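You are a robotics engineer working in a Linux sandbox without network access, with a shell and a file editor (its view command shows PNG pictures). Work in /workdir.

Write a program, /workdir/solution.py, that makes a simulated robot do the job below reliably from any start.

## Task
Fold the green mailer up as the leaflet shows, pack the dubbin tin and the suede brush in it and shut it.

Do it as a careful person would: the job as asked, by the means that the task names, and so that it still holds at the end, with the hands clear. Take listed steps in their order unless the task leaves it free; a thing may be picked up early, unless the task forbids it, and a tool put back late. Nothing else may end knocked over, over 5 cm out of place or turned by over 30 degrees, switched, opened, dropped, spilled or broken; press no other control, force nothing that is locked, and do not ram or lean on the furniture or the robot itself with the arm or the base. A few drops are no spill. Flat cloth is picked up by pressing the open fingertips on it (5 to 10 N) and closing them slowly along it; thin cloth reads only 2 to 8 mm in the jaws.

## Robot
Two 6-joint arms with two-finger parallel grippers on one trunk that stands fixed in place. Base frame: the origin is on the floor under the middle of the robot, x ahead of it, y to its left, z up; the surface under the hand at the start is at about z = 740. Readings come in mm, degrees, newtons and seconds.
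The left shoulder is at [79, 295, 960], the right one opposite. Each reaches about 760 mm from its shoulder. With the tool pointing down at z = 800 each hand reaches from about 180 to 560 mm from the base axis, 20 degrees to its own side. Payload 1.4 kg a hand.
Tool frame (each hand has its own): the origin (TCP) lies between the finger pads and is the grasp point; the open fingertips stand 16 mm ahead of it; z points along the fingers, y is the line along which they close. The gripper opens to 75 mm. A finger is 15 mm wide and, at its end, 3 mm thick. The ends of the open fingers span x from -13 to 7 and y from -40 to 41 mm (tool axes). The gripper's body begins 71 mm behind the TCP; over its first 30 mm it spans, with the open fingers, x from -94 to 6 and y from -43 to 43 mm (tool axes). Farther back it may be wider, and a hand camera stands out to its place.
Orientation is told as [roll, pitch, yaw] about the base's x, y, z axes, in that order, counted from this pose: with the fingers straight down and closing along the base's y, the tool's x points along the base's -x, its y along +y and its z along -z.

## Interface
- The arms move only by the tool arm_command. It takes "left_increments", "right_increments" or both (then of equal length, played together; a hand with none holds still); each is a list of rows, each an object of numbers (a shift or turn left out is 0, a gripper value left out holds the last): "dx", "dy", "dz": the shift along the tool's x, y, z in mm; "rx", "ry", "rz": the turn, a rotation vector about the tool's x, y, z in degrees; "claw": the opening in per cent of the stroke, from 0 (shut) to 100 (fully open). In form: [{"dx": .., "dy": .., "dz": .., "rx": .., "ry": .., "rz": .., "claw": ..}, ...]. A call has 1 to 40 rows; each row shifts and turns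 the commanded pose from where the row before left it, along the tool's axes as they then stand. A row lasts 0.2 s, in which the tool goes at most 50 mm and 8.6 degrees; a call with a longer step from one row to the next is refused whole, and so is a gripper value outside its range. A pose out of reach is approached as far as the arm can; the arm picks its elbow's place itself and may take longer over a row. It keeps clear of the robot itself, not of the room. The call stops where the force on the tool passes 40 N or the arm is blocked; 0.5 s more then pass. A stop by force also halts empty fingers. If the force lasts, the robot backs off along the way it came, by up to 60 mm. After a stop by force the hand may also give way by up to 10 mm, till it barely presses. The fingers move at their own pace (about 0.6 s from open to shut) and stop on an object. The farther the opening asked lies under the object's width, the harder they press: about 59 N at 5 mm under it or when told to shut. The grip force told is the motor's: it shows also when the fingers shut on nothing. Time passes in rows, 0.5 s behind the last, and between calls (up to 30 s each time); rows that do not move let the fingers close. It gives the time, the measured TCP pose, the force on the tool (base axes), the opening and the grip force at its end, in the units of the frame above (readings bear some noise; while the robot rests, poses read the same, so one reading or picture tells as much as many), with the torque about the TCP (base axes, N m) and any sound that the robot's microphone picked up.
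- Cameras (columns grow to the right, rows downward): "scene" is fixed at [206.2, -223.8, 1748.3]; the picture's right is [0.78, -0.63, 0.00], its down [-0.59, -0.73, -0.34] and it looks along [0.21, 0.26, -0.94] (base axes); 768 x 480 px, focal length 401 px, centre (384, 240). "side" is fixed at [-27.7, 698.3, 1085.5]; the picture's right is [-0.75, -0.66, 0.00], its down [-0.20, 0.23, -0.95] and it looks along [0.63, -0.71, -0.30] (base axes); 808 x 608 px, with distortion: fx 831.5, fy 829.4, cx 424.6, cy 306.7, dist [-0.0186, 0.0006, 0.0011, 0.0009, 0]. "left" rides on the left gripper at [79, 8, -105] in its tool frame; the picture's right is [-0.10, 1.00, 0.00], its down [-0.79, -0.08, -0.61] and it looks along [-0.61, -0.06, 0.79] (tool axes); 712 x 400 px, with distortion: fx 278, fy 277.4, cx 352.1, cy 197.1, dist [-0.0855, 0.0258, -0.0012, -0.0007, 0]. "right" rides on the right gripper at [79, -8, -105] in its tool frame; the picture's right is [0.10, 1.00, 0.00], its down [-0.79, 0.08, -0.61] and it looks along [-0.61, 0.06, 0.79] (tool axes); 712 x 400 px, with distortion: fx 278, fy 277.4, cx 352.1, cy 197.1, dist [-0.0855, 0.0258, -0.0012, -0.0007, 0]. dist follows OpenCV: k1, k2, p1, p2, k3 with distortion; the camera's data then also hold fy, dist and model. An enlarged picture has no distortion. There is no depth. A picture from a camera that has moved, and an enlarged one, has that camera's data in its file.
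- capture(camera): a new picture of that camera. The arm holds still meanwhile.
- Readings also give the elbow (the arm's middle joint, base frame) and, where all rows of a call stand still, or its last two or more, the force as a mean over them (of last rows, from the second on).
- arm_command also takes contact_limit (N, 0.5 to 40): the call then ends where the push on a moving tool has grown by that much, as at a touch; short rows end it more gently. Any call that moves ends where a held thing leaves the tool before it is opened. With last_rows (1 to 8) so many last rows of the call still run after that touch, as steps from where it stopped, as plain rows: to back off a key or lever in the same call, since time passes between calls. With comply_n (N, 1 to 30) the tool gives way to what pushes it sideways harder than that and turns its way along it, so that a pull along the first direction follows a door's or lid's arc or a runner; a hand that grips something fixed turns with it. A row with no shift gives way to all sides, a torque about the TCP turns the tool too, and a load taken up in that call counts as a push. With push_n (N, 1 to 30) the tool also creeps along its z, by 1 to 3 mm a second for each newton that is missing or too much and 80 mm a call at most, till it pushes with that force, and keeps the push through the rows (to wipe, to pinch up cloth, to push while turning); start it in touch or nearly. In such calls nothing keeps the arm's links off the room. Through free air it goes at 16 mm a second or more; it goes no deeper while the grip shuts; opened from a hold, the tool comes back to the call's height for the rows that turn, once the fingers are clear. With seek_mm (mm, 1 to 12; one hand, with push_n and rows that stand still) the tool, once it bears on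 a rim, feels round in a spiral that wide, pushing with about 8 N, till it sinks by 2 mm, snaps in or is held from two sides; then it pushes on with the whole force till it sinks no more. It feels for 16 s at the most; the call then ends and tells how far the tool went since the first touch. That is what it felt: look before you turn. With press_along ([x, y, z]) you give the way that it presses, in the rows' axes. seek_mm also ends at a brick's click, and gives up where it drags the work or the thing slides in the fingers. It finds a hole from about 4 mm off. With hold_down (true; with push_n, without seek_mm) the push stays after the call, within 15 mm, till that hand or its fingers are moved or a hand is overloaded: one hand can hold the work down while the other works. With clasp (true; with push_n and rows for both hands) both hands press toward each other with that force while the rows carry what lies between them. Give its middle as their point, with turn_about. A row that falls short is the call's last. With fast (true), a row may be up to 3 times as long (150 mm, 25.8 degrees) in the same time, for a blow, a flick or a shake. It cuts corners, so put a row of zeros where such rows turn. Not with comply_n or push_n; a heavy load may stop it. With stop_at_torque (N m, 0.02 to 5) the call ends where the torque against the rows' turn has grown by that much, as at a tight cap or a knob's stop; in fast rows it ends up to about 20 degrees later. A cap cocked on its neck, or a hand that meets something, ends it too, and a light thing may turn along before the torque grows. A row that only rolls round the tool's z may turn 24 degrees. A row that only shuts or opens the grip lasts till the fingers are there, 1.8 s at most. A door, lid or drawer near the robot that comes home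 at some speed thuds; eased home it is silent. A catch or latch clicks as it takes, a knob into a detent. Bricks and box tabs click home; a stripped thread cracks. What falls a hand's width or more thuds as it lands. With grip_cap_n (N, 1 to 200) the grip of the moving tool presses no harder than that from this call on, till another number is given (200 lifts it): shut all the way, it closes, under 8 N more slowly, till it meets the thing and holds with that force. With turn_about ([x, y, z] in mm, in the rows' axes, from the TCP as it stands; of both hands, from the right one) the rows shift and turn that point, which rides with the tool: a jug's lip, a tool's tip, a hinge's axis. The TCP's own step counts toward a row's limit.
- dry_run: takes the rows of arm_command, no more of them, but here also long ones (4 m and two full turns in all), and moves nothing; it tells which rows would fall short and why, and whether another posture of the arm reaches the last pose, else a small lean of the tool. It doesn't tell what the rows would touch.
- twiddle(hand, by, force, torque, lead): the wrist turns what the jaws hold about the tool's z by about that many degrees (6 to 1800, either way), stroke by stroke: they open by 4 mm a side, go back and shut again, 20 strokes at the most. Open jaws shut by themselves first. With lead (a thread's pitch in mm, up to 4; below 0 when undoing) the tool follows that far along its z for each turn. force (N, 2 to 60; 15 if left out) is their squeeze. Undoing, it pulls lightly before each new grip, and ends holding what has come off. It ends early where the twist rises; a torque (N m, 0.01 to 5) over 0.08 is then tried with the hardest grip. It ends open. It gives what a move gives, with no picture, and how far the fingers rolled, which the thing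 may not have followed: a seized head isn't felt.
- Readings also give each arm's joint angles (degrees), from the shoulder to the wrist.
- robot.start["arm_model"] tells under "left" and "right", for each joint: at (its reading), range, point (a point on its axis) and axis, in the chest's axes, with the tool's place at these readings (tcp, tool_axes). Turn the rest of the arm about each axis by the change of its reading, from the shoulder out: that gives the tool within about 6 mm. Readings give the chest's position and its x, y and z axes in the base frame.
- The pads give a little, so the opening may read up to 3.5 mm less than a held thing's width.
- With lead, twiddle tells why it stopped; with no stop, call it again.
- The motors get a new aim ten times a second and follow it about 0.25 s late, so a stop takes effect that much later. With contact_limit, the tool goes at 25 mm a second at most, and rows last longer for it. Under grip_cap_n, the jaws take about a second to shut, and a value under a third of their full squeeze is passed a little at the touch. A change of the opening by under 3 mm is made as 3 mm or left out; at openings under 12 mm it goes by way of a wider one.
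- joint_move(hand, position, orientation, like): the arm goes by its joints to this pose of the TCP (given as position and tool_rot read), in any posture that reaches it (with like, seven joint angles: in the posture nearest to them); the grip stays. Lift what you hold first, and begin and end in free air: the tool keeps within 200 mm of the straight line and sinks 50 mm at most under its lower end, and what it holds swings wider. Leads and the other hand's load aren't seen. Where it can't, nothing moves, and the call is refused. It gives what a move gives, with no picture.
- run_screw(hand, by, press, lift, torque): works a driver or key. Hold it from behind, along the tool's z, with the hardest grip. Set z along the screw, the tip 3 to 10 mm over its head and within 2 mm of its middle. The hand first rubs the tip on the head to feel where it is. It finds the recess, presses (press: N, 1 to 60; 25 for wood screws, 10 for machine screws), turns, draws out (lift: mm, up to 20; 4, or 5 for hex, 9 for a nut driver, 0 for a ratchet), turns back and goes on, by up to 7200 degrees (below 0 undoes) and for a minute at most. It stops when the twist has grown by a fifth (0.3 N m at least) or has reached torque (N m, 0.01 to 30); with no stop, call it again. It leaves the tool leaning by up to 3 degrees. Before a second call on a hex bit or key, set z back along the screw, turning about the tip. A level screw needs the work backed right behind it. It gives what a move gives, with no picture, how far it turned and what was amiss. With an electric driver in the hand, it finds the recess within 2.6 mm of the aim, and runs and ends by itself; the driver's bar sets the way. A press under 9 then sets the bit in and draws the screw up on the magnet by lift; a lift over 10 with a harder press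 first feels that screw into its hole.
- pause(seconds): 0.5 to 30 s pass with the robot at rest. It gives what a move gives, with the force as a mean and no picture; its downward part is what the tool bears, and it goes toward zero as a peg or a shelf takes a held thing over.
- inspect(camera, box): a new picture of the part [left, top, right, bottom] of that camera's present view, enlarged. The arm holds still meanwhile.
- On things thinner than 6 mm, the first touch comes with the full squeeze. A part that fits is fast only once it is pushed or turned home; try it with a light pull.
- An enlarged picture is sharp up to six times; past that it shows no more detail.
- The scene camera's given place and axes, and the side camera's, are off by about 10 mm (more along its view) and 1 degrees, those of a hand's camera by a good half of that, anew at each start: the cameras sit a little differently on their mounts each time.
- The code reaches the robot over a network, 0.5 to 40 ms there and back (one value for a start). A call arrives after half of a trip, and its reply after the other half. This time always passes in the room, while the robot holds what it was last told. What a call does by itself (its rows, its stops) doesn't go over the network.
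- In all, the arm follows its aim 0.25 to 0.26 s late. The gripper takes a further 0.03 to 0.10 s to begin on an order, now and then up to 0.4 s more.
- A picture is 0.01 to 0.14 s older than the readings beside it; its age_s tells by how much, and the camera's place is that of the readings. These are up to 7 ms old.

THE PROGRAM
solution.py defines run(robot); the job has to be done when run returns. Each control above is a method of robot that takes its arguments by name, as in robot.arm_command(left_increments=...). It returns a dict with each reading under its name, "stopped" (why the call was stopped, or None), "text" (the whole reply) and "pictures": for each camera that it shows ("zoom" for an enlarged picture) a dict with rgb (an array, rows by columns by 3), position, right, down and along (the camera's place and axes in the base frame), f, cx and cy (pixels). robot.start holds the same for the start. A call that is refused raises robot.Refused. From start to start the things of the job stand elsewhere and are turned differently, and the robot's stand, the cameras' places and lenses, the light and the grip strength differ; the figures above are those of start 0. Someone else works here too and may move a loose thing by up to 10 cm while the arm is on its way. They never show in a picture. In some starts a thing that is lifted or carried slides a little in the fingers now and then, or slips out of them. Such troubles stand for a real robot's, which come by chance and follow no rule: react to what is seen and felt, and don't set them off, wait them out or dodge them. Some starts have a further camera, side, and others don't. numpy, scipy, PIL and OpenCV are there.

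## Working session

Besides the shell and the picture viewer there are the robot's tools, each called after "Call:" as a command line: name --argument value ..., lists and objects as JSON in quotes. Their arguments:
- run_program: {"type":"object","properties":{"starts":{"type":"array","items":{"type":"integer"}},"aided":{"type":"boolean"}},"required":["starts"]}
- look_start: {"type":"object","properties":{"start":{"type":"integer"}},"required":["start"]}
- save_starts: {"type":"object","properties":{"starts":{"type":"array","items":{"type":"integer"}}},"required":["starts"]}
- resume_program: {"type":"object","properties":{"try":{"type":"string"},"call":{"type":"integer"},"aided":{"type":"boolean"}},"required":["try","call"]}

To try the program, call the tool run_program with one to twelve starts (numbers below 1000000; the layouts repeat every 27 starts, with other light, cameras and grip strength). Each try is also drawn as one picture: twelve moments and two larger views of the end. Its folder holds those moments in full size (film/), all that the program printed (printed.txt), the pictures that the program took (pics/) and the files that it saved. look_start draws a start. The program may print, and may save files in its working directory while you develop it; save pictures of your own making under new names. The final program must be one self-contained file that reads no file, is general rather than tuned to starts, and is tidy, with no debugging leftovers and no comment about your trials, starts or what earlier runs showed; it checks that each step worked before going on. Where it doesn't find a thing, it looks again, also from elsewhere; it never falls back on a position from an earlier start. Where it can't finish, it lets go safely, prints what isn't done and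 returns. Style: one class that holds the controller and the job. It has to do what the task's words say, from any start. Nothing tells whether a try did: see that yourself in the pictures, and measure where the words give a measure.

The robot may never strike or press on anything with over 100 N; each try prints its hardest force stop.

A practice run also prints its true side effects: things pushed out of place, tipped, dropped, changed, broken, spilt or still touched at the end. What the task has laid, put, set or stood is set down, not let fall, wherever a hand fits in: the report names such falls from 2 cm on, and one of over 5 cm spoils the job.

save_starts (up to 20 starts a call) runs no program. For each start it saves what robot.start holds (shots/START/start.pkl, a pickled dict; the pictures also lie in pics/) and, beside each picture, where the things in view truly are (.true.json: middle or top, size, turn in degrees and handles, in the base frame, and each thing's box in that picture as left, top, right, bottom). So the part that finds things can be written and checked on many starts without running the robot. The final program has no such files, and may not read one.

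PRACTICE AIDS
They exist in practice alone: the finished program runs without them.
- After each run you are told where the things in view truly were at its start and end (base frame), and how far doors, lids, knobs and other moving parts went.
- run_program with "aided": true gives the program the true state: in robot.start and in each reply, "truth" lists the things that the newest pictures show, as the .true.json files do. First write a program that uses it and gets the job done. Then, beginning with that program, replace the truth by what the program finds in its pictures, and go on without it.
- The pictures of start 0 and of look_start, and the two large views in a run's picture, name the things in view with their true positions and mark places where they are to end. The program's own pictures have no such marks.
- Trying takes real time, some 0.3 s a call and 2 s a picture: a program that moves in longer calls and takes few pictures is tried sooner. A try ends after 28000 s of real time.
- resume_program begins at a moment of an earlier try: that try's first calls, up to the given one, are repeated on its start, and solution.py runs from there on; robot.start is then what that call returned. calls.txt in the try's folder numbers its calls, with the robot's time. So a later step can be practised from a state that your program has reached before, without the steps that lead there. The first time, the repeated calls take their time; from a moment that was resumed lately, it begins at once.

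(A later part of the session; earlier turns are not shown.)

Call:
run_program --starts '[160,161,162,163,164,165,166,167,168,169,170,171]' --aided false

```text
start 160: the program ran to its end; ended at 1398 s after 807 calls; force stops 0; side effects: none; picture: runs/115_start160/film.png
truly, at the start (base frame, mm): green mailer middle [389.0, -166.0, 741.0], turned -31.0 degrees; dubbin tin middle [628.0, 278.0, 750.0], turned -144.0 degrees; green mailer inside top [391.0, -162.0, 743.0], turned -31.0 degrees; suede brush middle [340.0, -330.0, 752.0], turned -101.0 degrees; green mailer front wall middle [349.0, -232.0, 741.0], turned to 0.0 degrees (shut 90.0, open 0.0); green mailer left front ear middle [257.0, -175.0, 741.0], turned to -0.0 degrees (shut 90.0, open 0.0); green mailer right front ear middle [442.0, -287.0, 741.0], turned to -0.0 degrees (shut 90.0, open 0.0); green mailer left outer wall middle [293.0, -107.0, 741.0], turned to -0.0 degrees (shut 90.0, open 0.0); green mailer left wall top middle [269.0, -93.0, 741.0], turned to -0.0 degrees (shut 90.0, open 0.0); green mailer left inner wall middle [245.0, -79.0, 741.0], turned to -0.0 degrees (shut 90.0, open 0.0); green mailer right outer wall middle [486.0, -224.0, 741.0], turned to -0.0 degrees (shut 90.0, open 0.0); green mailer back wall middle [430.0, -99.0, 741.0], turned to -0.0 degrees (shut 90.0, open 0.0); green mailer right wall top middle [510.0, -238.0, 741.0], turned to 0.0 degrees (shut 90.0, open 0.0); green mailer left back ear middle [337.0, -44.0, 741.0], turned to 0.0 degrees (shut 90.0, open 0.0); scrap tray middle [410.0, -465.0, 752.0], turned -90.0 degrees; green mailer right inner wall middle [533.0, -253.0, 741.0], turned to 0.0 degrees (shut 90.0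, open 0.0)
truly, at the end (base frame, mm): green mailer middle [444.0, -11.0, 741.0], turned 2.0 degrees; dubbin tin middle [411.0, 4.0, 753.0], turned -55.0 degrees; green mailer inside top [444.0, -7.0, 743.0], turned 2.0 degrees; suede brush middle [475.0, -7.0, 755.0], turned -90.0 degrees; scrap tray middle [410.0, -465.0, 752.0], turned -90.0 degrees; boot stud middle [458.0, -600.0, 870.0], turned -90.0 degrees; worn stud middle [502.0, -600.0, 866.0], turned -90.0 degrees; green mailer left front ear middle [360.0, -44.0, 765.0], turned to 89.5 degrees (shut 90.0, open 0.0); green mailer front wall middle [446.0, -65.0, 766.0], turned to 89.4 degrees (shut 90.0, open 0.0); green mailer tuck flap middle [446.0, -62.0, 765.0], turned to 87.9 degrees (shut 90.0, open 0.0); green mailer back wall middle [443.0, 42.0, 766.0], turned to 91.1 degrees (shut 90.0, open 0.0); green mailer left back ear middle [358.0, 16.0, 764.0], turned to 89.5 degrees (shut 90.0, open 0.0); green mailer left wall top middle [359.0, -14.0, 791.0], turned to 81.6 degrees (shut 90.0, open 0.0); green mailer left outer wall middle [356.0, -14.0, 766.0], turned to 89.5 degrees (shut 90.0, open 0.0); green mailer left lid wing middle [371.0, -13.0, 771.0], turned to 102.2 degrees (shut 90.0, open 0.0); green mailer left inner wall middle [363.0, -14.0, 767.0], turned to 97.5 degrees (shut 90.0, open 0.0)
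truly, parts that move: green mailer front wall turns from 90 (shut) to 0 (open) degrees: 0 at the start, 0 to 146.9 on the way, 89.4 at the end; green mailer left front ear turns from 90 (shut) to 0 (open) degrees: -0 at the start, -28.9 to 157.2 on the way, 89.5 at the end; green mailer right front ear turns from 90 (shut) to 0 (open) degrees: -0 at the start, -28.9 to 164 on the way, 89.5 at the end; green mailer left outer wall turns from 90 (shut) to 0 (open) degrees: -0 at the start, -0 to 90.7 on the way, 89.5 at the end; green mailer left wall top turns from 90 (shut) to 0 (open) degrees: -0 at the start, -0 to 99.4 on the way, 81.6 at the end; green mailer left inner wall turns from 90 (shut) to 0 (open) degrees: -0 at the start, -0 to 106.9 on the way, 97.5 at the end; green mailer right outer wall turns from 90 (shut) to 0 (open) degrees: -0 at the start, -0 to 90.7 on the way, 89.5 at the end; green mailer back wall turns from 90 (shut) to 0 (open) degrees: -0 at the start, -0.3 to 149.6 on the way, 91.1 at the end
The mailer is folded, packed and shut.

start 161: the program ran to its end; ended at 1313 s after 754 calls; force stops 0; side effects: none; picture: runs/115_start161/film.png
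truly, at the start (base frame, mm): green mailer middle [428.0, 93.0, 741.0], turned -41.0 degrees; dubbin tin middle [424.0, 408.0, 750.0], turned 121.0 degrees; green mailer inside top [430.0, 96.0, 743.0], turned -41.0 degrees; suede brush middle [330.0, -187.0, 752.0], turned 165.0 degrees; green mailer left back ear middle [397.0, 222.0, 741.0], turned to 0.0 degrees (shut 90.0, open 0.0); green mailer left inner wall middle [301.0, 203.0, 741.0], turned to 0.0 degrees (shut 90.0, open 0.0); green mailer left wall top middle [322.0, 185.0, 741.0], turned to 0.0 degrees (shut 90.0, open 0.0); green mailer left outer wall middle [343.0, 167.0, 741.0], turned to -0.0 degrees (shut 90.0, open 0.0); green mailer left lid wing middle [459.0, 272.0, 741.0], turned to 0.0 degrees (shut 90.0, open 0.0); green mailer left front ear middle [296.0, 106.0, 741.0], turned to -0.0 degrees (shut 90.0, open 0.0); green mailer front wall middle [377.0, 34.0, 741.0], turned to 0.0 degrees (shut 90.0, open 0.0); green mailer back wall middle [479.0, 152.0, 741.0], turned to -0.0 degrees (shut 90.0, open 0.0); green mailer lid middle [529.0, 209.0, 741.0], turned to -0.0 degrees (shut 90.0, open 0.0); green mailer right front ear middle [459.0, -36.0, 741.0], turned to -0.0 degrees (shut 90.0, open 0.0); green mailer tuck flap middle [577.0, 264.0, 741.0], turned to -0.0 degrees (shut 90.0, open 0.0); green mailer right outer wall middle [513.0, 18.0, 741.0], turned to -0.0 degrees (shut 90.0, open 0.0)
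truly, at the end (base frame, mm): green mailer middle [440.0, -6.0, 741.0], turned 2.0 degrees; dubbin tin middle [405.0, 3.0, 753.0], turned -168.0 degrees; green mailer inside top [440.0, -2.0, 743.0], turned 2.0 degrees; suede brush middle [472.0, -1.0, 755.0], turned -87.0 degrees; boot stud middle [458.0, -500.0, 870.0], turned -90.0 degrees; worn stud middle [502.0, -500.0, 866.0], turned -90.0 degrees; scrap tray middle [410.0, -365.0, 752.0], turned -90.0 degrees; green mailer left front ear middle [356.0, -40.0, 765.0], turned to 89.5 degrees (shut 90.0, open 0.0); green mailer front wall middle [442.0, -60.0, 766.0], turned to 89.4 degrees (shut 90.0, open 0.0); green mailer tuck flap middle [442.0, -56.0, 765.0], turned to 87.9 degrees (shut 90.0, open 0.0); green mailer back wall middle [438.0, 47.0, 766.0], turned to 91.1 degrees (shut 90.0, open 0.0); green mailer left wall top middle [355.0, -9.0, 791.0], turned to 79.7 degrees (shut 90.0, open 0.0); green mailer left back ear middle [354.0, 21.0, 764.0], turned to 89.5 degrees (shut 90.0, open 0.0); green mailer left outer wall middle [351.0, -9.0, 766.0], turned to 89.5 degrees (shut 90.0, open 0.0); green mailer left lid wing middle [367.0, -9.0, 771.0], turned to 102.3 degrees (shut 90.0, open 0.0); green mailer left inner wall middle [358.0, -9.0, 768.0], turned to 99.3 degrees (shut 90.0, open 0.0)
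truly, parts that move: green mailer left back ear turns from 90 (shut) to 0 (open) degrees: 0 at the start, -32.4 to 142.5 on the way, 89.5 at the end; green mailer left inner wall turns from 90 (shut) to 0 (open) degrees: 0 at the start, 0 to 110.7 on the way, 99.3 at the end; green mailer left wall top turns from 90 (shut) to 0 (open) degrees: 0 at the start, 0 to 99.5 on the way, 79.7 at the end; green mailer left outer wall turns from 90 (shut) to 0 (open) degrees: -0 at the start, -0 to 90.6 on the way, 89.5 at the end; green mailer left lid wing turns from 90 (shut) to 0 (open) degrees: 0 at the start, 0 to 172 on the way, 102.3 at the end; green mailer left front ear turns from 90 (shut) to 0 (open) degrees: -0 at the start, -27.7 to 164.5 on the way, 89.5 at the end; green mailer front wall turns from 90 (shut) to 0 (open) degrees: 0 at the start, 0 to 146 on the way, 89.4 at the end; green mailer back wall turns from 90 (shut) to 0 (open) degrees: -0 at the start, -0.5 to 147.7 on the way, 91.1 at the end
The mailer is folded, packed and shut.

start 162: the program ran to its end; ended at 1447 s after 818 calls; force stops 1, the hardest at 40 N; side effects: none; picture: runs/115_start162/film.png
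truly, at the start (base frame, mm): green mailer middle [410.0, 142.0, 741.0], turned -117.0 degrees; dubbin tin middle [665.0, 304.0, 750.0], turned 159.0 degrees; green mailer inside top [414.0, 140.0, 743.0], turned -117.0 degrees; suede brush middle [561.0, -125.0, 752.0], turned 64.0 degrees; boot stud middle [508.0, -500.0, 870.0], turned -90.0 degrees; green mailer front wall middle [341.0, 178.0, 741.0], turned to 0.0 degrees (shut 90.0, open 0.0); green mailer left front ear middle [392.0, 273.0, 741.0], turned to -0.0 degrees (shut 90.0, open 0.0); scrap tray middle [460.0, -365.0, 752.0], turned -90.0 degrees; worn stud middle [552.0, -500.0, 866.0], turned -90.0 degrees; green mailer left outer wall middle [462.0, 243.0, 741.0], turned to -0.0 degrees (shut 90.0, open 0.0); green mailer right front ear middle [293.0, 81.0, 741.0], turned to -0.0 degrees (shut 90.0, open 0.0); green mailer left wall top middle [475.0, 267.0, 741.0], turned to 0.0 degrees (shut 90.0, open 0.0); green mailer left inner wall middle [487.0, 292.0, 741.0], turned to 0.0 degrees (shut 90.0, open 0.0); green mailer right outer wall middle [359.0, 42.0, 741.0], turned to -0.0 degrees (shut 90.0, open 0.0); green mailer back wall middle [480.0, 106.0, 741.0], turned to -0.0 degrees (shut 90.0, open 0.0); green mailer left back ear middle [528.0, 203.0, 741.0], turned to 0.0 degrees (shut 90.0, open 0.0)
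truly, at the end (base frame, mm): green mailer middle [437.0, 1.0, 741.0], turned 1.0 degrees; dubbin tin middle [400.0, -6.0, 753.0], turned -117.0 degrees; green mailer inside top [437.0, 5.0, 743.0], turned 1.0 degrees; suede brush middle [469.0, 5.0, 755.0], turned 91.0 degrees; boot stud middle [508.0, -500.0, 870.0], turned -90.0 degrees; scrap tray middle [460.0, -365.0, 752.0], turned -90.0 degrees; worn stud middle [552.0, -500.0, 866.0], turned -90.0 degrees; green mailer front wall middle [438.0, -53.0, 766.0], turned to 89.4 degrees (shut 90.0, open 0.0); green mailer back wall middle [436.0, 54.0, 766.0], turned to 91.1 degrees (shut 90.0, open 0.0); green mailer left front ear middle [352.0, -31.0, 765.0], turned to 89.5 degrees (shut 90.0, open 0.0); green mailer tuck flap middle [438.0, -50.0, 765.0], turned to 87.9 degrees (shut 90.0, open 0.0); green mailer left back ear middle [351.0, 29.0, 764.0], turned to 89.5 degrees (shut 90.0, open 0.0); green mailer left wall top middle [352.0, -1.0, 791.0], turned to 80.1 degrees (shut 90.0, open 0.0); green mailer left lid wing middle [364.0, 0.0, 771.0], turned to 102.3 degrees (shut 90.0, open 0.0); green mailer left outer wall middle [348.0, -1.0, 766.0], turned to 89.5 degrees (shut 90.0, open 0.0); green mailer left inner wall middle [355.0, -1.0, 768.0], turned to 99.0 degrees (shut 90.0, open 0.0)
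truly, parts that move: green mailer front wall turns from 90 (shut) to 0 (open) degrees: 0 at the start, 0 to 145.6 on the way, 89.4 at the end; green mailer left front ear turns from 90 (shut) to 0 (open) degrees: -0 at the start, -26.6 to 158.7 on the way, 89.5 at the end; green mailer left outer wall turns from 90 (shut) to 0 (open) degrees: -0 at the start, -0 to 90.6 on the way, 89.5 at the end; green mailer right front ear turns from 90 (shut) to 0 (open) degrees: -0 at the start, -26.6 to 147.8 on the way, 89.5 at the end; green mailer left wall top turns from 90 (shut) to 0 (open) degrees: 0 at the start, 0 to 99.4 on the way, 80.1 at the end; green mailer left inner wall turns from 90 (shut) to 0 (open) degrees: 0 at the start, 0 to 109.5 on the way, 99 at the end; green mailer right outer wall turns from 90 (shut) to 0 (open) degrees: -0 at the start, -0.1 to 90.5 on the way, 89.5 at the end; green mailer back wall turns from 90 (shut) to 0 (open) degrees: -0 at the start, -0.7 to 146.8 on the way, 91.1 at the end
The mailer is folded, packed and shut.

start 163: the program ran to its end; ended at 1308 s after 762 calls; force stops 0; side effects: none; picture: runs/115_start163/film.png
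truly, at the start (base frame, mm): green mailer middle [440.0, 87.0, 741.0], turned -177.0 degrees; dubbin tin middle [496.0, 318.0, 750.0], turned -97.0 degrees; green mailer inside top [440.0, 83.0, 743.0], turned -177.0 degrees; suede brush middle [582.0, -161.0, 752.0], turned -90.0 degrees; boot stud middle [458.0, -550.0, 870.0], turned -90.0 degrees; scrap tray middle [410.0, -415.0, 752.0], turned -90.0 degrees; worn stud middle [502.0, -550.0, 866.0], turned -90.0 degrees; green mailer tuck flap middle [453.0, -140.0, 741.0], turned to -0.0 degrees (shut 90.0, open 0.0); green mailer right lid wing middle [355.0, -74.0, 741.0], turned to 0.0 degrees (shut 90.0, open 0.0)
truly, at the end (base frame, mm): green mailer middle [433.0, -5.0, 741.0], turned 1.0 degrees; dubbin tin middle [399.0, 11.0, 753.0], turned -12.0 degrees; green mailer inside top [433.0, -1.0, 743.0], turned 1.0 degrees; suede brush middle [467.0, -1.0, 755.0], turned -90.0 degrees; boot stud middle [458.0, -550.0, 870.0], turned -90.0 degrees; scrap tray middle [410.0, -415.0, 752.0], turned -90.0 degrees; worn stud middle [502.0, -550.0, 866.0], turned -90.0 degrees; green mailer front wall middle [434.0, -59.0, 766.0], turned to 89.5 degrees (shut 90.0, open 0.0); green mailer left front ear middle [349.0, -36.0, 765.0], turned to 89.5 degrees (shut 90.0, open 0.0); green mailer tuck flap middle [434.0, -56.0, 765.0], turned to 87.9 degrees (shut 90.0, open 0.0); green mailer back wall middle [433.0, 48.0, 766.0], turned to 91.1 degrees (shut 90.0, open 0.0); green mailer left back ear middle [348.0, 24.0, 764.0], turned to 89.5 degrees (shut 90.0, open 0.0); green mailer left wall top middle [348.0, -6.0, 791.0], turned to 80.6 degrees (shut 90.0, open 0.0); green mailer left lid wing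 middle [360.0, -6.0, 771.0], turned to 102.1 degrees (shut 90.0, open 0.0); green mailer left outer wall middle [345.0, -6.0, 766.0], turned to 89.5 degrees (shut 90.0, open 0.0); green mailer left inner wall middle [352.0, -6.0, 768.0], turned to 98.5 degrees (shut 90.0, open 0.0)
truly, parts that move: green mailer tuck flap turns from 90 (shut) to 0 (open) degrees: -0 at the start, -14.4 to 111.9 on the way, 87.9 at the end; green mailer right lid wing turns from 90 (shut) to 0 (open) degrees: 0 at the start, 0 to 172 on the way, 88.7 at the end; green mailer lid turns from 90 (shut) to 0 (open) degrees: -0 at the start, -30.4 to 91.5 on the way, 91.5 at the end; green mailer right front ear turns from 90 (shut) to 0 (open) degrees: -0 at the start, -29.4 to 148.9 on the way, 89.5 at the end; green mailer front wall turns from 90 (shut) to 0 (open) degrees: 0 at the start, 0 to 147 on the way, 89.5 at the end; green mailer right outer wall turns from 90 (shut) to 0 (open) degrees: -0 at the start, -0 to 90.6 on the way, 89.5 at the end; green mailer right wall top turns from 90 (shut) to 0 (open) degrees: 0 at the start, 0 to 98.6 on the way, 80.6 at the end; green mailer right inner wall turns from 90 (shut) to 0 (open) degrees: 0 at the start, 0 to 110.6 on the way, 98.5 at the end
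The mailer is folded, packed and shut.

start 164: the program ran to its end; ended at 1546 s after 881 calls; force stops 0; side effects: none; picture: runs/115_start164/film.png
truly, at the start (base frame, mm): green mailer middle [326.0, 71.0, 741.0], turned -83.0 degrees; dubbin tin middle [312.0, 375.0, 750.0], turned 137.0 degrees; green mailer inside top [330.0, 71.0, 743.0], turned -83.0 degrees; suede brush middle [416.0, -179.0, 752.0], turned -58.0 degrees; green mailer right wall top middle [343.0, -69.0, 741.0], turned to 0.0 degrees (shut 90.0, open 0.0); green mailer right inner wall middle [346.0, -96.0, 741.0], turned to 0.0 degrees (shut 90.0, open 0.0); green mailer left wall top middle [309.0, 210.0, 741.0], turned to 0.0 degrees (shut 90.0, open 0.0); green mailer right outer wall middle [340.0, -42.0, 741.0], turned to -0.0 degrees (shut 90.0, open 0.0); green mailer left inner wall middle [306.0, 238.0, 741.0], turned to 0.0 degrees (shut 90.0, open 0.0); green mailer left outer wall middle [312.0, 183.0, 741.0], turned to -0.0 degrees (shut 90.0, open 0.0); green mailer right front ear middle [263.0, -46.0, 741.0], turned to -0.0 degrees (shut 90.0, open 0.0); green mailer left back ear middle [389.0, 187.0, 741.0], turned to 0.0 degrees (shut 90.0, open 0.0); green mailer right back ear middle [415.0, -27.0, 741.0], turned to 0.0 degrees (shut 90.0, open 0.0); green mailer left front ear middle [237.0, 169.0, 741.0], turned to -0.0 degrees (shut 90.0, open 0.0); green mailer left lid wing middle [469.0, 183.0, 741.0], turned to 0.0 degrees (shut 90.0, open 0.0); green mailer front wall middle [249.0, 61.0, 741.0], turned to 0.0 degrees (shut 90.0, open 0.0)
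truly, at the end (base frame, mm): green mailer middle [448.0, 7.0, 741.0], turned 7.0 degrees; dubbin tin middle [419.0, 8.0, 753.0], turned -179.0 degrees; green mailer inside top [448.0, 11.0, 743.0], turned 7.0 degrees; suede brush middle [479.0, 11.0, 755.0], turned 93.0 degrees; boot stud middle [408.0, -500.0, 870.0], turned -90.0 degrees; worn stud middle [452.0, -500.0, 866.0], turned -90.0 degrees; scrap tray middle [360.0, -365.0, 752.0], turned -90.0 degrees; green mailer back wall middle [442.0, 60.0, 766.0], turned to 91.1 degrees (shut 90.0, open 0.0); green mailer left front ear middle [368.0, -34.0, 765.0], turned to 89.5 degrees (shut 90.0, open 0.0); green mailer left back ear middle [360.0, 26.0, 764.0], turned to 89.5 degrees (shut 90.0, open 0.0); green mailer front wall middle [455.0, -46.0, 766.0], turned to 89.4 degrees (shut 90.0, open 0.0); green mailer tuck flap middle [455.0, -43.0, 765.0], turned to 87.9 degrees (shut 90.0, open 0.0); green mailer left wall top middle [364.0, -4.0, 791.0], turned to 82.0 degrees (shut 90.0, open 0.0); green mailer left outer wall middle [360.0, -4.0, 766.0], turned to 89.5 degrees (shut 90.0, open 0.0); green mailer left inner wall middle [367.0, -3.0, 767.0], turned to 97.1 degrees (shut 90.0, open 0.0); green mailer left lid wing middle [375.0, -2.0, 771.0], turned to 102.3 degrees (shut 90.0, open 0.0)
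truly, parts that move: green mailer right wall top turns from 90 (shut) to 0 (open) degrees: 0 at the start, 0 to 99.1 on the way, 80.2 at the end; green mailer right inner wall turns from 90 (shut) to 0 (open) degrees: 0 at the start, 0 to 111.3 on the way, 98.9 at the end; green mailer left wall top turns from 90 (shut) to 0 (open) degrees: 0 at the start, 0 to 98.4 on the way, 82 at the end; green mailer right outer wall turns from 90 (shut) to 0 (open) degrees: -0 at the start, -0 to 90.6 on the way, 89.5 at the end; green mailer left inner wall turns from 90 (shut) to 0 (open) degrees: 0 at the start, 0 to 106.7 on the way, 97.1 at the end; green mailer left outer wall turns from 90 (shut) to 0 (open) degrees: -0 at the start, -0 to 90.6 on the way, 89.5 at the end; green mailer right front ear turns from 90 (shut) to 0 (open) degrees: -0 at the start, -24.2 to 154.1 on the way, 89.5 at the end; green mailer left back ear turns from 90 (shut) to 0 (open) degrees: 0 at the start, -39.8 to 143.5 on the way, 89.5 at the end
The mailer is folded, packed and shut.

start 165: the program ran to its end; ended at 1376 s after 798 calls; force stops 0; side effects: none; picture: runs/115_start165/film.png
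truly, at the start (base frame, mm): green mailer middle [409.0, -19.0, 741.0], turned -72.0 degrees; dubbin tin middle [561.0, 219.0, 750.0], turned -41.0 degrees; green mailer inside top [413.0, -18.0, 743.0], turned -72.0 degrees; suede brush middle [511.0, -292.0, 752.0], turned 37.0 degrees; green mailer right front ear middle [369.0, -145.0, 741.0], turned to -0.0 degrees (shut 90.0, open 0.0); green mailer front wall middle [335.0, -43.0, 741.0], turned to 0.0 degrees (shut 90.0, open 0.0); green mailer right outer wall middle [443.0, -127.0, 741.0], turned to -0.0 degrees (shut 90.0, open 0.0); green mailer right wall top middle [452.0, -153.0, 741.0], turned to 0.0 degrees (shut 90.0, open 0.0); green mailer right inner wall middle [460.0, -179.0, 741.0], turned to 0.0 degrees (shut 90.0, open 0.0); green mailer left front ear middle [303.0, 61.0, 741.0], turned to -0.0 degrees (shut 90.0, open 0.0); green mailer right back ear middle [515.0, -99.0, 741.0], turned to 0.0 degrees (shut 90.0, open 0.0); green mailer back wall middle [484.0, 4.0, 741.0], turned to -0.0 degrees (shut 90.0, open 0.0); green mailer left outer wall middle [375.0, 89.0, 741.0], turned to -0.0 degrees (shut 90.0, open 0.0); green mailer left wall top middle [366.0, 115.0, 741.0], turned to 0.0 degrees (shut 90.0, open 0.0); green mailer left inner wall middle [358.0, 141.0, 741.0], turned to 0.0 degrees (shut 90.0, open 0.0); green mailer left back ear middle [449.0, 107.0, 741.0], turned to 0.0 degrees (shut 90.0, open 0.0)
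truly, at the end (base frame, mm): green mailer middle [431.0, -8.0, 741.0], turned 2.0 degrees; dubbin tin middle [399.0, 4.0, 753.0], turned 47.0 degrees; green mailer inside top [431.0, -4.0, 743.0], turned 2.0 degrees; suede brush middle [460.0, -5.0, 755.0], turned 88.0 degrees; scrap tray middle [460.0, -465.0, 752.0], turned -90.0 degrees; boot stud middle [508.0, -600.0, 870.0], turned -90.0 degrees; worn stud middle [552.0, -600.0, 866.0], turned -90.0 degrees; green mailer front wall middle [433.0, -62.0, 766.0], turned to 89.5 degrees (shut 90.0, open 0.0); green mailer left front ear middle [347.0, -42.0, 765.0], turned to 89.5 degrees (shut 90.0, open 0.0); green mailer tuck flap middle [433.0, -59.0, 765.0], turned to 87.9 degrees (shut 90.0, open 0.0); green mailer back wall middle [429.0, 45.0, 766.0], turned to 91.1 degrees (shut 90.0, open 0.0); green mailer left back ear middle [345.0, 19.0, 764.0], turned to 89.5 degrees (shut 90.0, open 0.0); green mailer left wall top middle [346.0, -11.0, 791.0], turned to 79.7 degrees (shut 90.0, open 0.0); green mailer left lid wing middle [358.0, -11.0, 771.0], turned to 102.3 degrees (shut 90.0, open 0.0); green mailer left outer wall middle [342.0, -11.0, 766.0], turned to 89.5 degrees (shut 90.0, open 0.0); green mailer left inner wall middle [349.0, -11.0, 768.0], turned to 99.4 degrees (shut 90.0, open 0.0)
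truly, parts that move: green mailer right front ear turns from 90 (shut) to 0 (open) degrees: -0 at the start, -29.5 to 167.4 on the way, 89.5 at the end; green mailer front wall turns from 90 (shut) to 0 (open) degrees: 0 at the start, 0 to 147 on the way, 89.5 at the end; green mailer right outer wall turns from 90 (shut) to 0 (open) degrees: -0 at the start, -0 to 90.8 on the way, 89.5 at the end; green mailer right wall top turns from 90 (shut) to 0 (open) degrees: 0 at the start, 0 to 94.6 on the way, 81.1 at the end; green mailer right inner wall turns from 90 (shut) to 0 (open) degrees: 0 at the start, 0 to 111 on the way, 97.9 at the end; green mailer left front ear turns from 90 (shut) to 0 (open) degrees: -0 at the start, -29.5 to 157.4 on the way, 89.5 at the end; green mailer right back ear turns from 90 (shut) to 0 (open) degrees: 0 at the start, -33.9 to 138.5 on the way, 89.5 at the end; green mailer back wall turns from 90 (shut) to 0 (open) degrees: -0 at the start, -0.3 to 148 on the way, 91.1 at the end
The mailer is folded, packed and shut.

start 166: the program ran to its end; ended at 1376 s after 788 calls; force stops 0; side effects: none; picture: runs/115_start166/film.png
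truly, at the start (base frame, mm): green mailer middle [490.0, 136.0, 741.0], turned 170.0 degrees; dubbin tin middle [405.0, 355.0, 750.0], turned -71.0 degrees; green mailer inside top [489.0, 132.0, 743.0], turned 170.0 degrees; suede brush middle [610.0, -246.0, 752.0], turned 65.0 degrees; boot stud middle [508.0, -500.0, 870.0], turned -90.0 degrees; scrap tray middle [460.0, -365.0, 752.0], turned -90.0 degrees; worn stud middle [552.0, -500.0, 866.0], turned -90.0 degrees; green mailer right front ear middle [396.0, 230.0, 741.0], turned to -0.0 degrees (shut 90.0, open 0.0); green mailer tuck flap middle [451.0, -88.0, 741.0], turned to -0.0 degrees (shut 90.0, open 0.0)
truly, at the end (base frame, mm): green mailer middle [448.0, 3.0, 741.0], turned -2.0 degrees; dubbin tin middle [406.0, 15.0, 753.0], turned -8.0 degrees; green mailer inside top [448.0, 7.0, 743.0], turned -2.0 degrees; suede brush middle [477.0, 6.0, 755.0], turned 88.0 degrees; boot stud middle [508.0, -500.0, 870.0], turned -90.0 degrees; scrap tray middle [460.0, -365.0, 752.0], turned -90.0 degrees; worn stud middle [552.0, -500.0, 866.0], turned -90.0 degrees; green mailer left back ear middle [364.0, 35.0, 764.0], turned to 89.5 degrees (shut 90.0, open 0.0); green mailer back wall middle [450.0, 56.0, 766.0], turned to 91.1 degrees (shut 90.0, open 0.0); green mailer front wall middle [447.0, -51.0, 766.0], turned to 89.5 degrees (shut 90.0, open 0.0); green mailer left wall top middle [363.0, 5.0, 791.0], turned to 82.3 degrees (shut 90.0, open 0.0); green mailer left front ear middle [362.0, -25.0, 765.0], turned to 89.5 degrees (shut 90.0, open 0.0); green mailer tuck flap middle [447.0, -48.0, 765.0], turned to 87.9 degrees (shut 90.0, open 0.0); green mailer left lid wing middle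 [374.0, 5.0, 771.0], turned to 100.2 degrees (shut 90.0, open 0.0); green mailer left outer wall middle [360.0, 5.0, 766.0], turned to 89.5 degrees (shut 90.0, open 0.0); green mailer left inner wall middle [367.0, 5.0, 767.0], turned to 96.8 degrees (shut 90.0, open 0.0)
truly, parts that move: green mailer right front ear turns from 90 (shut) to 0 (open) degrees: -0 at the start, -25.3 to 157.2 on the way, 89.5 at the end; green mailer tuck flap turns from 90 (shut) to 0 (open) degrees: -0 at the start, -12.4 to 113.3 on the way, 87.9 at the end; green mailer right inner wall turns from 90 (shut) to 0 (open) degrees: 0 at the start, 0 to 111.3 on the way, 99.4 at the end; green mailer right wall top turns from 90 (shut) to 0 (open) degrees: 0 at the start, 0 to 93.4 on the way, 79.6 at the end; green mailer right outer wall turns from 90 (shut) to 0 (open) degrees: -0 at the start, -0 to 90.6 on the way, 89.5 at the end; green mailer front wall turns from 90 (shut) to 0 (open) degrees: 0 at the start, 0 to 145.2 on the way, 89.5 at the end; green mailer right back ear turns from 90 (shut) to 0 (open) degrees: 0 at the start, -30.8 to 140.8 on the way, 89.5 at the end; green mailer left front ear turns from 90 (shut) to 0 (open) degrees: -0 at the start, -25.3 to 157.9 on the way, 89.5 at the end
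pack the brush: the brush is not where it was
The mailer is folded, packed and shut.

start 167: the program ran to its end; ended at 1469 s after 868 calls; force stops 1, the hardest at 40 N; side effects: none; picture: runs/115_start167/film.png
truly, at the start (base frame, mm): green mailer middle [386.0, -54.0, 741.0], turned -80.0 degrees; dubbin tin middle [326.0, 242.0, 750.0], turned -58.0 degrees; green mailer inside top [390.0, -54.0, 743.0], turned -80.0 degrees; suede brush middle [597.0, -214.0, 752.0], turned 134.0 degrees; green mailer left front ear middle [291.0, 38.0, 741.0], turned to -0.0 degrees (shut 90.0, open 0.0); scrap tray middle [410.0, -465.0, 752.0], turned -90.0 degrees; green mailer left wall top middle [361.0, 84.0, 741.0], turned to 0.0 degrees (shut 90.0, open 0.0); green mailer left inner wall middle [356.0, 111.0, 741.0], turned to 0.0 degrees (shut 90.0, open 0.0); green mailer left outer wall middle [366.0, 57.0, 741.0], turned to -0.0 degrees (shut 90.0, open 0.0); worn stud middle [502.0, -600.0, 866.0], turned -90.0 degrees; green mailer front wall middle [310.0, -68.0, 741.0], turned to 0.0 degrees (shut 90.0, open 0.0); green mailer left back ear middle [442.0, 66.0, 741.0], turned to 0.0 degrees (shut 90.0, open 0.0); green mailer back wall middle [463.0, -40.0, 741.0], turned to -0.0 degrees (shut 90.0, open 0.0); green mailer right front ear middle [330.0, -174.0, 741.0], turned to -0.0 degrees (shut 90.0, open 0.0); green mailer left lid wing middle [522.0, 67.0, 741.0], turned to 0.0 degrees (shut 90.0, open 0.0); green mailer right inner wall middle [416.0, -220.0, 741.0], turned to 0.0 degrees (shut 90.0, open 0.0)
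truly, at the end (base frame, mm): green mailer middle [446.0, -14.0, 741.0], turned -1.0 degrees; dubbin tin middle [411.0, 5.0, 753.0], turned 105.0 degrees; green mailer inside top [446.0, -10.0, 743.0], turned -1.0 degrees; suede brush middle [480.0, -11.0, 755.0], turned -91.0 degrees; scrap tray middle [410.0, -465.0, 752.0], turned -90.0 degrees; boot stud middle [458.0, -600.0, 870.0], turned -90.0 degrees; worn stud middle [502.0, -600.0, 866.0], turned -90.0 degrees; green mailer front wall middle [445.0, -68.0, 766.0], turned to 89.4 degrees (shut 90.0, open 0.0); green mailer left front ear middle [361.0, -43.0, 765.0], turned to 89.5 degrees (shut 90.0, open 0.0); green mailer tuck flap middle [446.0, -65.0, 765.0], turned to 87.9 degrees (shut 90.0, open 0.0); green mailer left wall top middle [361.0, -12.0, 791.0], turned to 79.8 degrees (shut 90.0, open 0.0); green mailer back wall middle [447.0, 39.0, 766.0], turned to 91.1 degrees (shut 90.0, open 0.0); green mailer left back ear middle [362.0, 18.0, 764.0], turned to 89.5 degrees (shut 90.0, open 0.0); green mailer left lid wing middle [373.0, -12.0, 771.0], turned to 102.3 degrees (shut 90.0, open 0.0); green mailer left outer wall middle [358.0, -12.0, 766.0], turned to 89.5 degrees (shut 90.0, open 0.0); green mailer left inner wall middle [365.0, -12.0, 768.0], turned to 99.2 degrees (shut 90.0, open 0.0)
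truly, parts that move: green mailer left front ear turns from 90 (shut) to 0 (open) degrees: -0 at the start, -27.4 to 158.8 on the way, 89.5 at the end; green mailer left wall top turns from 90 (shut) to 0 (open) degrees: 0 at the start, 0 to 99.4 on the way, 79.8 at the end; green mailer left inner wall turns from 90 (shut) to 0 (open) degrees: 0 at the start, 0 to 108.4 on the way, 99.2 at the end; green mailer left outer wall turns from 90 (shut) to 0 (open) degrees: -0 at the start, -0 to 90.6 on the way, 89.5 at the end; green mailer front wall turns from 90 (shut) to 0 (open) degrees: 0 at the start, 0 to 145.9 on the way, 89.4 at the end; green mailer left back ear turns from 90 (shut) to 0 (open) degrees: 0 at the start, -35 to 150.5 on the way, 89.5 at the end; green mailer back wall turns from 90 (shut) to 0 (open) degrees: -0 at the start, -0.3 to 148.3 on the way, 91.1 at the end; green mailer right front ear turns from 90 (shut) to 0 (open) degrees: -0 at the start, -27.4 to 162 on the way, 89.5 at the end
pack the tin: the left hand was stopped
The mailer is folded, packed and shut.

start 168: the program ran to its end; ended at 1533 s after 885 calls; force stops 0; side effects: none; picture: runs/115_start168/film.png
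truly, at the start (base frame, mm): green mailer middle [378.0, -49.0, 741.0], turned -82.0 degrees; dubbin tin middle [581.0, 160.0, 750.0], turned 137.0 degrees; green mailer inside top [382.0, -48.0, 743.0], turned -82.0 degrees; suede brush middle [308.0, -274.0, 752.0], turned 98.0 degrees; green mailer right front ear middle [317.0, -167.0, 741.0], turned to -0.0 degrees (shut 90.0, open 0.0); green mailer front wall middle [301.0, -60.0, 741.0], turned to 0.0 degrees (shut 90.0, open 0.0); green mailer right outer wall middle [394.0, -161.0, 741.0], turned to -0.0 degrees (shut 90.0, open 0.0); green mailer right wall top middle [398.0, -189.0, 741.0], turned to 0.0 degrees (shut 90.0, open 0.0); green mailer right inner wall middle [401.0, -216.0, 741.0], turned to 0.0 degrees (shut 90.0, open 0.0); green mailer right back ear middle [469.0, -145.0, 741.0], turned to 0.0 degrees (shut 90.0, open 0.0); green mailer back wall middle [456.0, -38.0, 741.0], turned to -0.0 degrees (shut 90.0, open 0.0); green mailer left front ear middle [287.0, 47.0, 741.0], turned to -0.0 degrees (shut 90.0, open 0.0); green mailer left outer wall middle [363.0, 63.0, 741.0], turned to -0.0 degrees (shut 90.0, open 0.0); green mailer right lid wing middle [546.0, -121.0, 741.0], turned to 0.0 degrees (shut 90.0, open 0.0); green mailer left wall top middle [359.0, 91.0, 741.0], turned to 0.0 degrees (shut 90.0, open 0.0); green mailer left back ear middle [439.0, 69.0, 741.0], turned to 0.0 degrees (shut 90.0, open 0.0)
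truly, at the end (base frame, mm): green mailer middle [429.0, -7.0, 741.0], turned 3.0 degrees; dubbin tin middle [396.0, 7.0, 753.0], turned -120.0 degrees; green mailer inside top [428.0, -3.0, 743.0], turned 3.0 degrees; suede brush middle [460.0, -2.0, 755.0], turned -89.0 degrees; scrap tray middle [360.0, -465.0, 752.0], turned -90.0 degrees; boot stud middle [408.0, -600.0, 870.0], turned -90.0 degrees; worn stud middle [452.0, -600.0, 866.0], turned -90.0 degrees; green mailer front wall middle [431.0, -60.0, 766.0], turned to 89.5 degrees (shut 90.0, open 0.0); green mailer left front ear middle [345.0, -41.0, 765.0], turned to 89.5 degrees (shut 90.0, open 0.0); green mailer tuck flap middle [431.0, -57.0, 765.0], turned to 87.9 degrees (shut 90.0, open 0.0); green mailer back wall middle [426.0, 46.0, 766.0], turned to 91.1 degrees (shut 90.0, open 0.0); green mailer left wall top middle [343.0, -11.0, 791.0], turned to 81.7 degrees (shut 90.0, open 0.0); green mailer left back ear middle [342.0, 19.0, 764.0], turned to 89.5 degrees (shut 90.0, open 0.0); green mailer left lid wing middle [355.0, -10.0, 771.0], turned to 102.2 degrees (shut 90.0, open 0.0); green mailer left outer wall middle [340.0, -11.0, 766.0], turned to 89.5 degrees (shut 90.0, open 0.0); green mailer left inner wall middle [347.0, -10.0, 767.0], turned to 97.3 degrees (shut 90.0, open 0.0)
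truly, parts that move: green mailer right front ear turns from 90 (shut) to 0 (open) degrees: -0 at the start, -26.8 to 158.8 on the way, 89.5 at the end; green mailer front wall turns from 90 (shut) to 0 (open) degrees: 0 at the start, 0 to 145.7 on the way, 89.5 at the end; green mailer right outer wall turns from 90 (shut) to 0 (open) degrees: -0 at the start, -0 to 90.6 on the way, 89.5 at the end; green mailer right wall top turns from 90 (shut) to 0 (open) degrees: 0 at the start, 0 to 90.8 on the way, 80.2 at the end; green mailer right inner wall turns from 90 (shut) to 0 (open) degrees: 0 at the start, 0 to 110.9 on the way, 98.9 at the end; green mailer right back ear turns from 90 (shut) to 0 (open) degrees: 0 at the start, -29.2 to 135.9 on the way, 89.5 at the end; green mailer back wall turns from 90 (shut) to 0 (open) degrees: -0 at the start, -0.4 to 147 on the way, 91.1 at the end; green mailer left front ear turns from 90 (shut) to 0 (open) degrees: -0 at the start, -26.8 to 157.7 on the way, 89.5 at the end
set the brush aside: the right hand fell short
set the brush aside: the right hand fell short
pack the brush: the brush is not where it was
The mailer is folded, packed and shut.

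start 169: the program ran to its end; ended at 1461 s after 850 calls; force stops 1, the hardest at 40 N; side effects: none; picture: runs/115_start169/film.png
truly, at the start (base frame, mm): green mailer middle [534.0, 79.0, 741.0], turned 55.0 degrees; dubbin tin middle [557.0, 266.0, 750.0], turned 29.0 degrees; green mailer inside top [530.0, 82.0, 743.0], turned 55.0 degrees; suede brush middle [499.0, -259.0, 752.0], turned 17.0 degrees; green mailer left inner wall middle [437.0, -58.0, 741.0], turned to 0.0 degrees (shut 90.0, open 0.0); green mailer left wall top middle [453.0, -36.0, 741.0], turned to 0.0 degrees (shut 90.0, open 0.0); green mailer left back ear middle [409.0, 35.0, 741.0], turned to 0.0 degrees (shut 90.0, open 0.0); green mailer left outer wall middle [469.0, -13.0, 741.0], turned to -0.0 degrees (shut 90.0, open 0.0); green mailer left lid wing middle [352.0, 91.0, 741.0], turned to 0.0 degrees (shut 90.0, open 0.0); green mailer left front ear middle [535.0, -53.0, 741.0], turned to -0.0 degrees (shut 90.0, open 0.0); green mailer back wall middle [470.0, 124.0, 741.0], turned to -0.0 degrees (shut 90.0, open 0.0); green mailer lid middle [407.0, 168.0, 741.0], turned to -0.0 degrees (shut 90.0, open 0.0); green mailer tuck flap middle [347.0, 210.0, 741.0], turned to -0.0 degrees (shut 90.0, open 0.0); green mailer front wall middle [597.0, 35.0, 741.0], turned to 0.0 degrees (shut 90.0, open 0.0); green mailer right lid wing middle [460.0, 246.0, 741.0], turned to 0.0 degrees (shut 90.0, open 0.0); green mailer right back ear middle [533.0, 212.0, 741.0], turned to 0.0 degrees (shut 90.0, open 0.0)
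truly, at the end (base frame, mm): green mailer middle [439.0, 1.0, 741.0], turned 5.0 degrees; dubbin tin middle [406.0, 8.0, 753.0], turned 124.0 degrees; green mailer inside top [439.0, 5.0, 743.0], turned 5.0 degrees; suede brush middle [472.0, 4.0, 755.0], turned 89.0 degrees; scrap tray middle [460.0, -465.0, 752.0], turned -90.0 degrees; boot stud middle [508.0, -600.0, 870.0], turned -90.0 degrees; worn stud middle [552.0, -600.0, 866.0], turned -90.0 degrees; green mailer left front ear middle [357.0, -38.0, 765.0], turned to 89.5 degrees (shut 90.0, open 0.0); green mailer back wall middle [434.0, 53.0, 766.0], turned to 91.1 degrees (shut 90.0, open 0.0); green mailer front wall middle [444.0, -53.0, 766.0], turned to 89.5 degrees (shut 90.0, open 0.0); green mailer tuck flap middle [444.0, -50.0, 765.0], turned to 87.9 degrees (shut 90.0, open 0.0); green mailer left back ear middle [352.0, 22.0, 764.0], turned to 89.5 degrees (shut 90.0, open 0.0); green mailer left wall top middle [354.0, -7.0, 791.0], turned to 80.8 degrees (shut 90.0, open 0.0); green mailer left outer wall middle [351.0, -8.0, 766.0], turned to 89.5 degrees (shut 90.0, open 0.0); green mailer left inner wall middle [358.0, -7.0, 768.0], turned to 98.3 degrees (shut 90.0, open 0.0); green mailer left lid wing middle [366.0, -6.0, 771.0], turned to 102.2 degrees (shut 90.0, open 0.0)
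truly, parts that move: green mailer left inner wall turns from 90 (shut) to 0 (open) degrees: 0 at the start, 0 to 111.1 on the way, 98.3 at the end; green mailer left wall top turns from 90 (shut) to 0 (open) degrees: 0 at the start, 0 to 99.1 on the way, 80.8 at the end; green mailer left back ear turns from 90 (shut) to 0 (open) degrees: 0 at the start, -39.7 to 139.3 on the way, 89.5 at the end; green mailer left outer wall turns from 90 (shut) to 0 (open) degrees: -0 at the start, -0 to 90.6 on the way, 89.5 at the end; green mailer left lid wing turns from 90 (shut) to 0 (open) degrees: 0 at the start, 0 to 172 on the way, 102.2 at the end; green mailer left front ear turns from 90 (shut) to 0 (open) degrees: -0 at the start, -29.1 to 155.5 on the way, 89.5 at the end; green mailer back wall turns from 90 (shut) to 0 (open) degrees: -0 at the start, -0.3 to 149.4 on the way, 91.1 at the end; green mailer lid turns from 90 (shut) to 0 (open) degrees: -0 at the start, -33.1 to 91.5 on the way, 91.5 at the end
pack the tin: the tin is not where it was
The mailer is folded, packed and shut.

start 170: the program ran to its end; ended at 1356 s after 776 calls; force stops 1, the hardest at 40 N; side effects: none; picture: runs/115_start170/film.png
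truly, at the start (base frame, mm): green mailer middle [512.0, 58.0, 741.0], turned 162.0 degrees; dubbin tin middle [473.0, 245.0, 750.0], turned -123.0 degrees; green mailer inside top [511.0, 54.0, 743.0], turned 162.0 degrees; suede brush middle [463.0, -315.0, 752.0], turned 24.0 degrees; green mailer right lid wing middle [375.0, -62.0, 741.0], turned to 0.0 degrees (shut 90.0, open 0.0); green mailer tuck flap middle [444.0, -159.0, 741.0], turned to -0.0 degrees (shut 90.0, open 0.0); green mailer lid middle [466.0, -89.0, 741.0], turned to -0.0 degrees (shut 90.0, open 0.0); green mailer right back ear middle [386.0, 18.0, 741.0], turned to 0.0 degrees (shut 90.0, open 0.0); green mailer back wall middle [489.0, -17.0, 741.0], turned to -0.0 degrees (shut 90.0, open 0.0); green mailer right wall top middle [378.0, 101.0, 741.0], turned to 0.0 degrees (shut 90.0, open 0.0); green mailer right outer wall middle [405.0, 92.0, 741.0], turned to -0.0 degrees (shut 90.0, open 0.0); green mailer right inner wall middle [352.0, 109.0, 741.0], turned to 0.0 degrees (shut 90.0, open 0.0); green mailer left lid wing middle [555.0, -119.0, 741.0], turned to 0.0 degrees (shut 90.0, open 0.0); green mailer left back ear middle [592.0, -48.0, 741.0], turned to 0.0 degrees (shut 90.0, open 0.0); green mailer right front ear middle [433.0, 164.0, 741.0], turned to -0.0 degrees (shut 90.0, open 0.0); green mailer left outer wall middle [620.0, 24.0, 741.0], turned to -0.0 degrees (shut 90.0, open 0.0)
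truly, at the end (base frame, mm): green mailer middle [444.0, 11.0, 741.0], turned 6.0 degrees; dubbin tin middle [411.0, 19.0, 753.0], turned -28.0 degrees; green mailer inside top [443.0, 15.0, 743.0], turned 6.0 degrees; suede brush middle [473.0, 17.0, 755.0], turned 93.0 degrees; scrap tray middle [460.0, -515.0, 752.0], turned -90.0 degrees; boot stud middle [508.0, -650.0, 870.0], turned -90.0 degrees; worn stud middle [552.0, -650.0, 866.0], turned -90.0 degrees; green mailer back wall middle [438.0, 64.0, 766.0], turned to 91.1 degrees (shut 90.0, open 0.0); green mailer left front ear middle [362.0, -28.0, 765.0], turned to 89.5 degrees (shut 90.0, open 0.0); green mailer left back ear middle [356.0, 33.0, 764.0], turned to 89.5 degrees (shut 90.0, open 0.0); green mailer front wall middle [449.0, -42.0, 766.0], turned to 89.4 degrees (shut 90.0, open 0.0); green mailer tuck flap middle [449.0, -39.0, 765.0], turned to 87.9 degrees (shut 90.0, open 0.0); green mailer left wall top middle [359.0, 3.0, 791.0], turned to 82.1 degrees (shut 90.0, open 0.0); green mailer left outer wall middle [355.0, 2.0, 766.0], turned to 89.5 degrees (shut 90.0, open 0.0); green mailer left lid wing middle [371.0, 4.0, 771.0], turned to 102.2 degrees (shut 90.0, open 0.0); green mailer left inner wall middle [362.0, 3.0, 767.0], turned to 96.9 degrees (shut 90.0, open 0.0)
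truly, parts that move: green mailer right lid wing turns from 90 (shut) to 0 (open) degrees: 0 at the start, 0 to 172 on the way, 88.7 at the end; green mailer tuck flap turns from 90 (shut) to 0 (open) degrees: -0 at the start, -15.4 to 113 on the way, 87.9 at the end; green mailer lid turns from 90 (shut) to 0 (open) degrees: -0 at the start, -29.7 to 91.5 on the way, 91.5 at the end; green mailer right back ear turns from 90 (shut) to 0 (open) degrees: 0 at the start, -30.9 to 139 on the way, 89.5 at the end; green mailer back wall turns from 90 (shut) to 0 (open) degrees: -0 at the start, -0.6 to 147.3 on the way, 91.1 at the end; green mailer right wall top turns from 90 (shut) to 0 (open) degrees: 0 at the start, 0 to 92 on the way, 79.9 at the end; green mailer right outer wall turns from 90 (shut) to 0 (open) degrees: -0 at the start, -0 to 90.7 on the way, 89.5 at the end; green mailer right inner wall turns from 90 (shut) to 0 (open) degrees: 0 at the start, 0 to 109.8 on the way, 99.2 at the end
set the tin aside: the tin is not where it was
The mailer is folded, packed and shut.

start 171: the program ran to its end; ended at 1438 s after 835 calls; force stops 0; side effects: none; picture: runs/115_start171/film.png
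truly, at the start (base frame, mm): green mailer middle [351.0, 6.0, 741.0], turned -82.0 degrees; dubbin tin middle [469.0, 288.0, 750.0], turned 106.0 degrees; green mailer inside top [355.0, 6.0, 743.0], turned -82.0 degrees; suede brush middle [564.0, -205.0, 752.0], turned 164.0 degrees; boot stud middle [458.0, -600.0, 870.0], turned -90.0 degrees; scrap tray middle [410.0, -465.0, 752.0], turned -90.0 degrees; worn stud middle [502.0, -600.0, 866.0], turned -90.0 degrees; green mailer left inner wall middle [327.0, 172.0, 741.0], turned to 0.0 degrees (shut 90.0, open 0.0); green mailer right inner wall middle [375.0, -161.0, 741.0], turned to 0.0 degrees (shut 90.0, open 0.0); green mailer left wall top middle [331.0, 145.0, 741.0], turned to 0.0 degrees (shut 90.0, open 0.0); green mailer right wall top middle [371.0, -134.0, 741.0], turned to 0.0 degrees (shut 90.0, open 0.0); green mailer right front ear middle [290.0, -112.0, 741.0], turned to -0.0 degrees (shut 90.0, open 0.0)
truly, at the end (base frame, mm): green mailer middle [436.0, -7.0, 741.0], turned -1.0 degrees; dubbin tin middle [402.0, -1.0, 753.0], turned -166.0 degrees; green mailer inside top [436.0, -3.0, 743.0], turned -1.0 degrees; suede brush middle [468.0, -4.0, 755.0], turned -91.0 degrees; scrap tray middle [410.0, -465.0, 752.0], turned -90.0 degrees; boot stud middle [458.0, -600.0, 870.0], turned -90.0 degrees; worn stud middle [502.0, -600.0, 866.0], turned -90.0 degrees; green mailer front wall middle [435.0, -60.0, 766.0], turned to 89.5 degrees (shut 90.0, open 0.0); green mailer tuck flap middle [435.0, -57.0, 765.0], turned to 87.9 degrees (shut 90.0, open 0.0); green mailer left front ear middle [350.0, -36.0, 765.0], turned to 89.4 degrees (shut 90.0, open 0.0); green mailer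 back wall middle [437.0, 46.0, 766.0], turned to 91.1 degrees (shut 90.0, open 0.0); green mailer left back ear middle [351.0, 25.0, 764.0], turned to 89.5 degrees (shut 90.0, open 0.0); green mailer left wall top middle [351.0, -5.0, 791.0], turned to 83.0 degrees (shut 90.0, open 0.0); green mailer left lid wing middle [363.0, -5.0, 771.0], turned to 102.2 degrees (shut 90.0, open 0.0); green mailer left outer wall middle [347.0, -5.0, 766.0], turned to 89.5 degrees (shut 90.0, open 0.0); green mailer left inner wall middle [355.0, -5.0, 767.0], turned to 96.1 degrees (shut 90.0, open 0.0)
truly, parts that move: green mailer left inner wall turns from 90 (shut) to 0 (open) degrees: 0 at the start, 0 to 106.9 on the way, 96.1 at the end; green mailer right inner wall turns from 90 (shut) to 0 (open) degrees: 0 at the start, 0 to 110.1 on the way, 98 at the end; green mailer left wall top turns from 90 (shut) to 0 (open) degrees: 0 at the start, 0 to 99.4 on the way, 83 at the end; green mailer right wall top turns from 90 (shut) to 0 (open) degrees: 0 at the start, 0 to 96.5 on the way, 81 at the end; green mailer right front ear turns from 90 (shut) to 0 (open) degrees: -0 at the start, -27.9 to 162.4 on the way, 89.5 at the end; green mailer right outer wall turns from 90 (shut) to 0 (open) degrees: -0 at the start, -0 to 90.7 on the way, 89.5 at the end; green mailer right back ear turns from 90 (shut) to 0 (open) degrees: 0 at the start, -28 to 140.8 on the way, 89.5 at the end; green mailer left outer wall turns from 90 (shut) to 0 (open) degrees: -0 at the start, -0 to 90.5 on the way, 89.5 at the end
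The mailer is folded, packed and shut.
```

```bash
cd /workdir && ls runs/115_start160 runs/115_start160/film; python3 -c "
import cv2,glob
for f in sorted(glob.glob('runs/115_start160/film/*'))[-3:]+['runs/115_start160/film.png']: print(f,cv2.imread(f).shape)"
```

```text
runs/115_start160:
calls.txt
film
film.png
pics
printed.txt
solution.py

runs/115_start160/film:
00_0s.png
01_38s.png
02_73s.png
03_125s.png
04_200s.png
05_319s.png
06_458s.png
07_647s.png
08_800s.png
09_986s.png
10_1152s.png
11_1398s.png
runs/115_start160/film/09_986s.png (400, 640, 3)
runs/115_start160/film/10_1152s.png (400, 640, 3)
runs/115_start160/film/11_1398s.png (400, 640, 3)
runs/115_start160/film.png (1000, 1280, 3)
```

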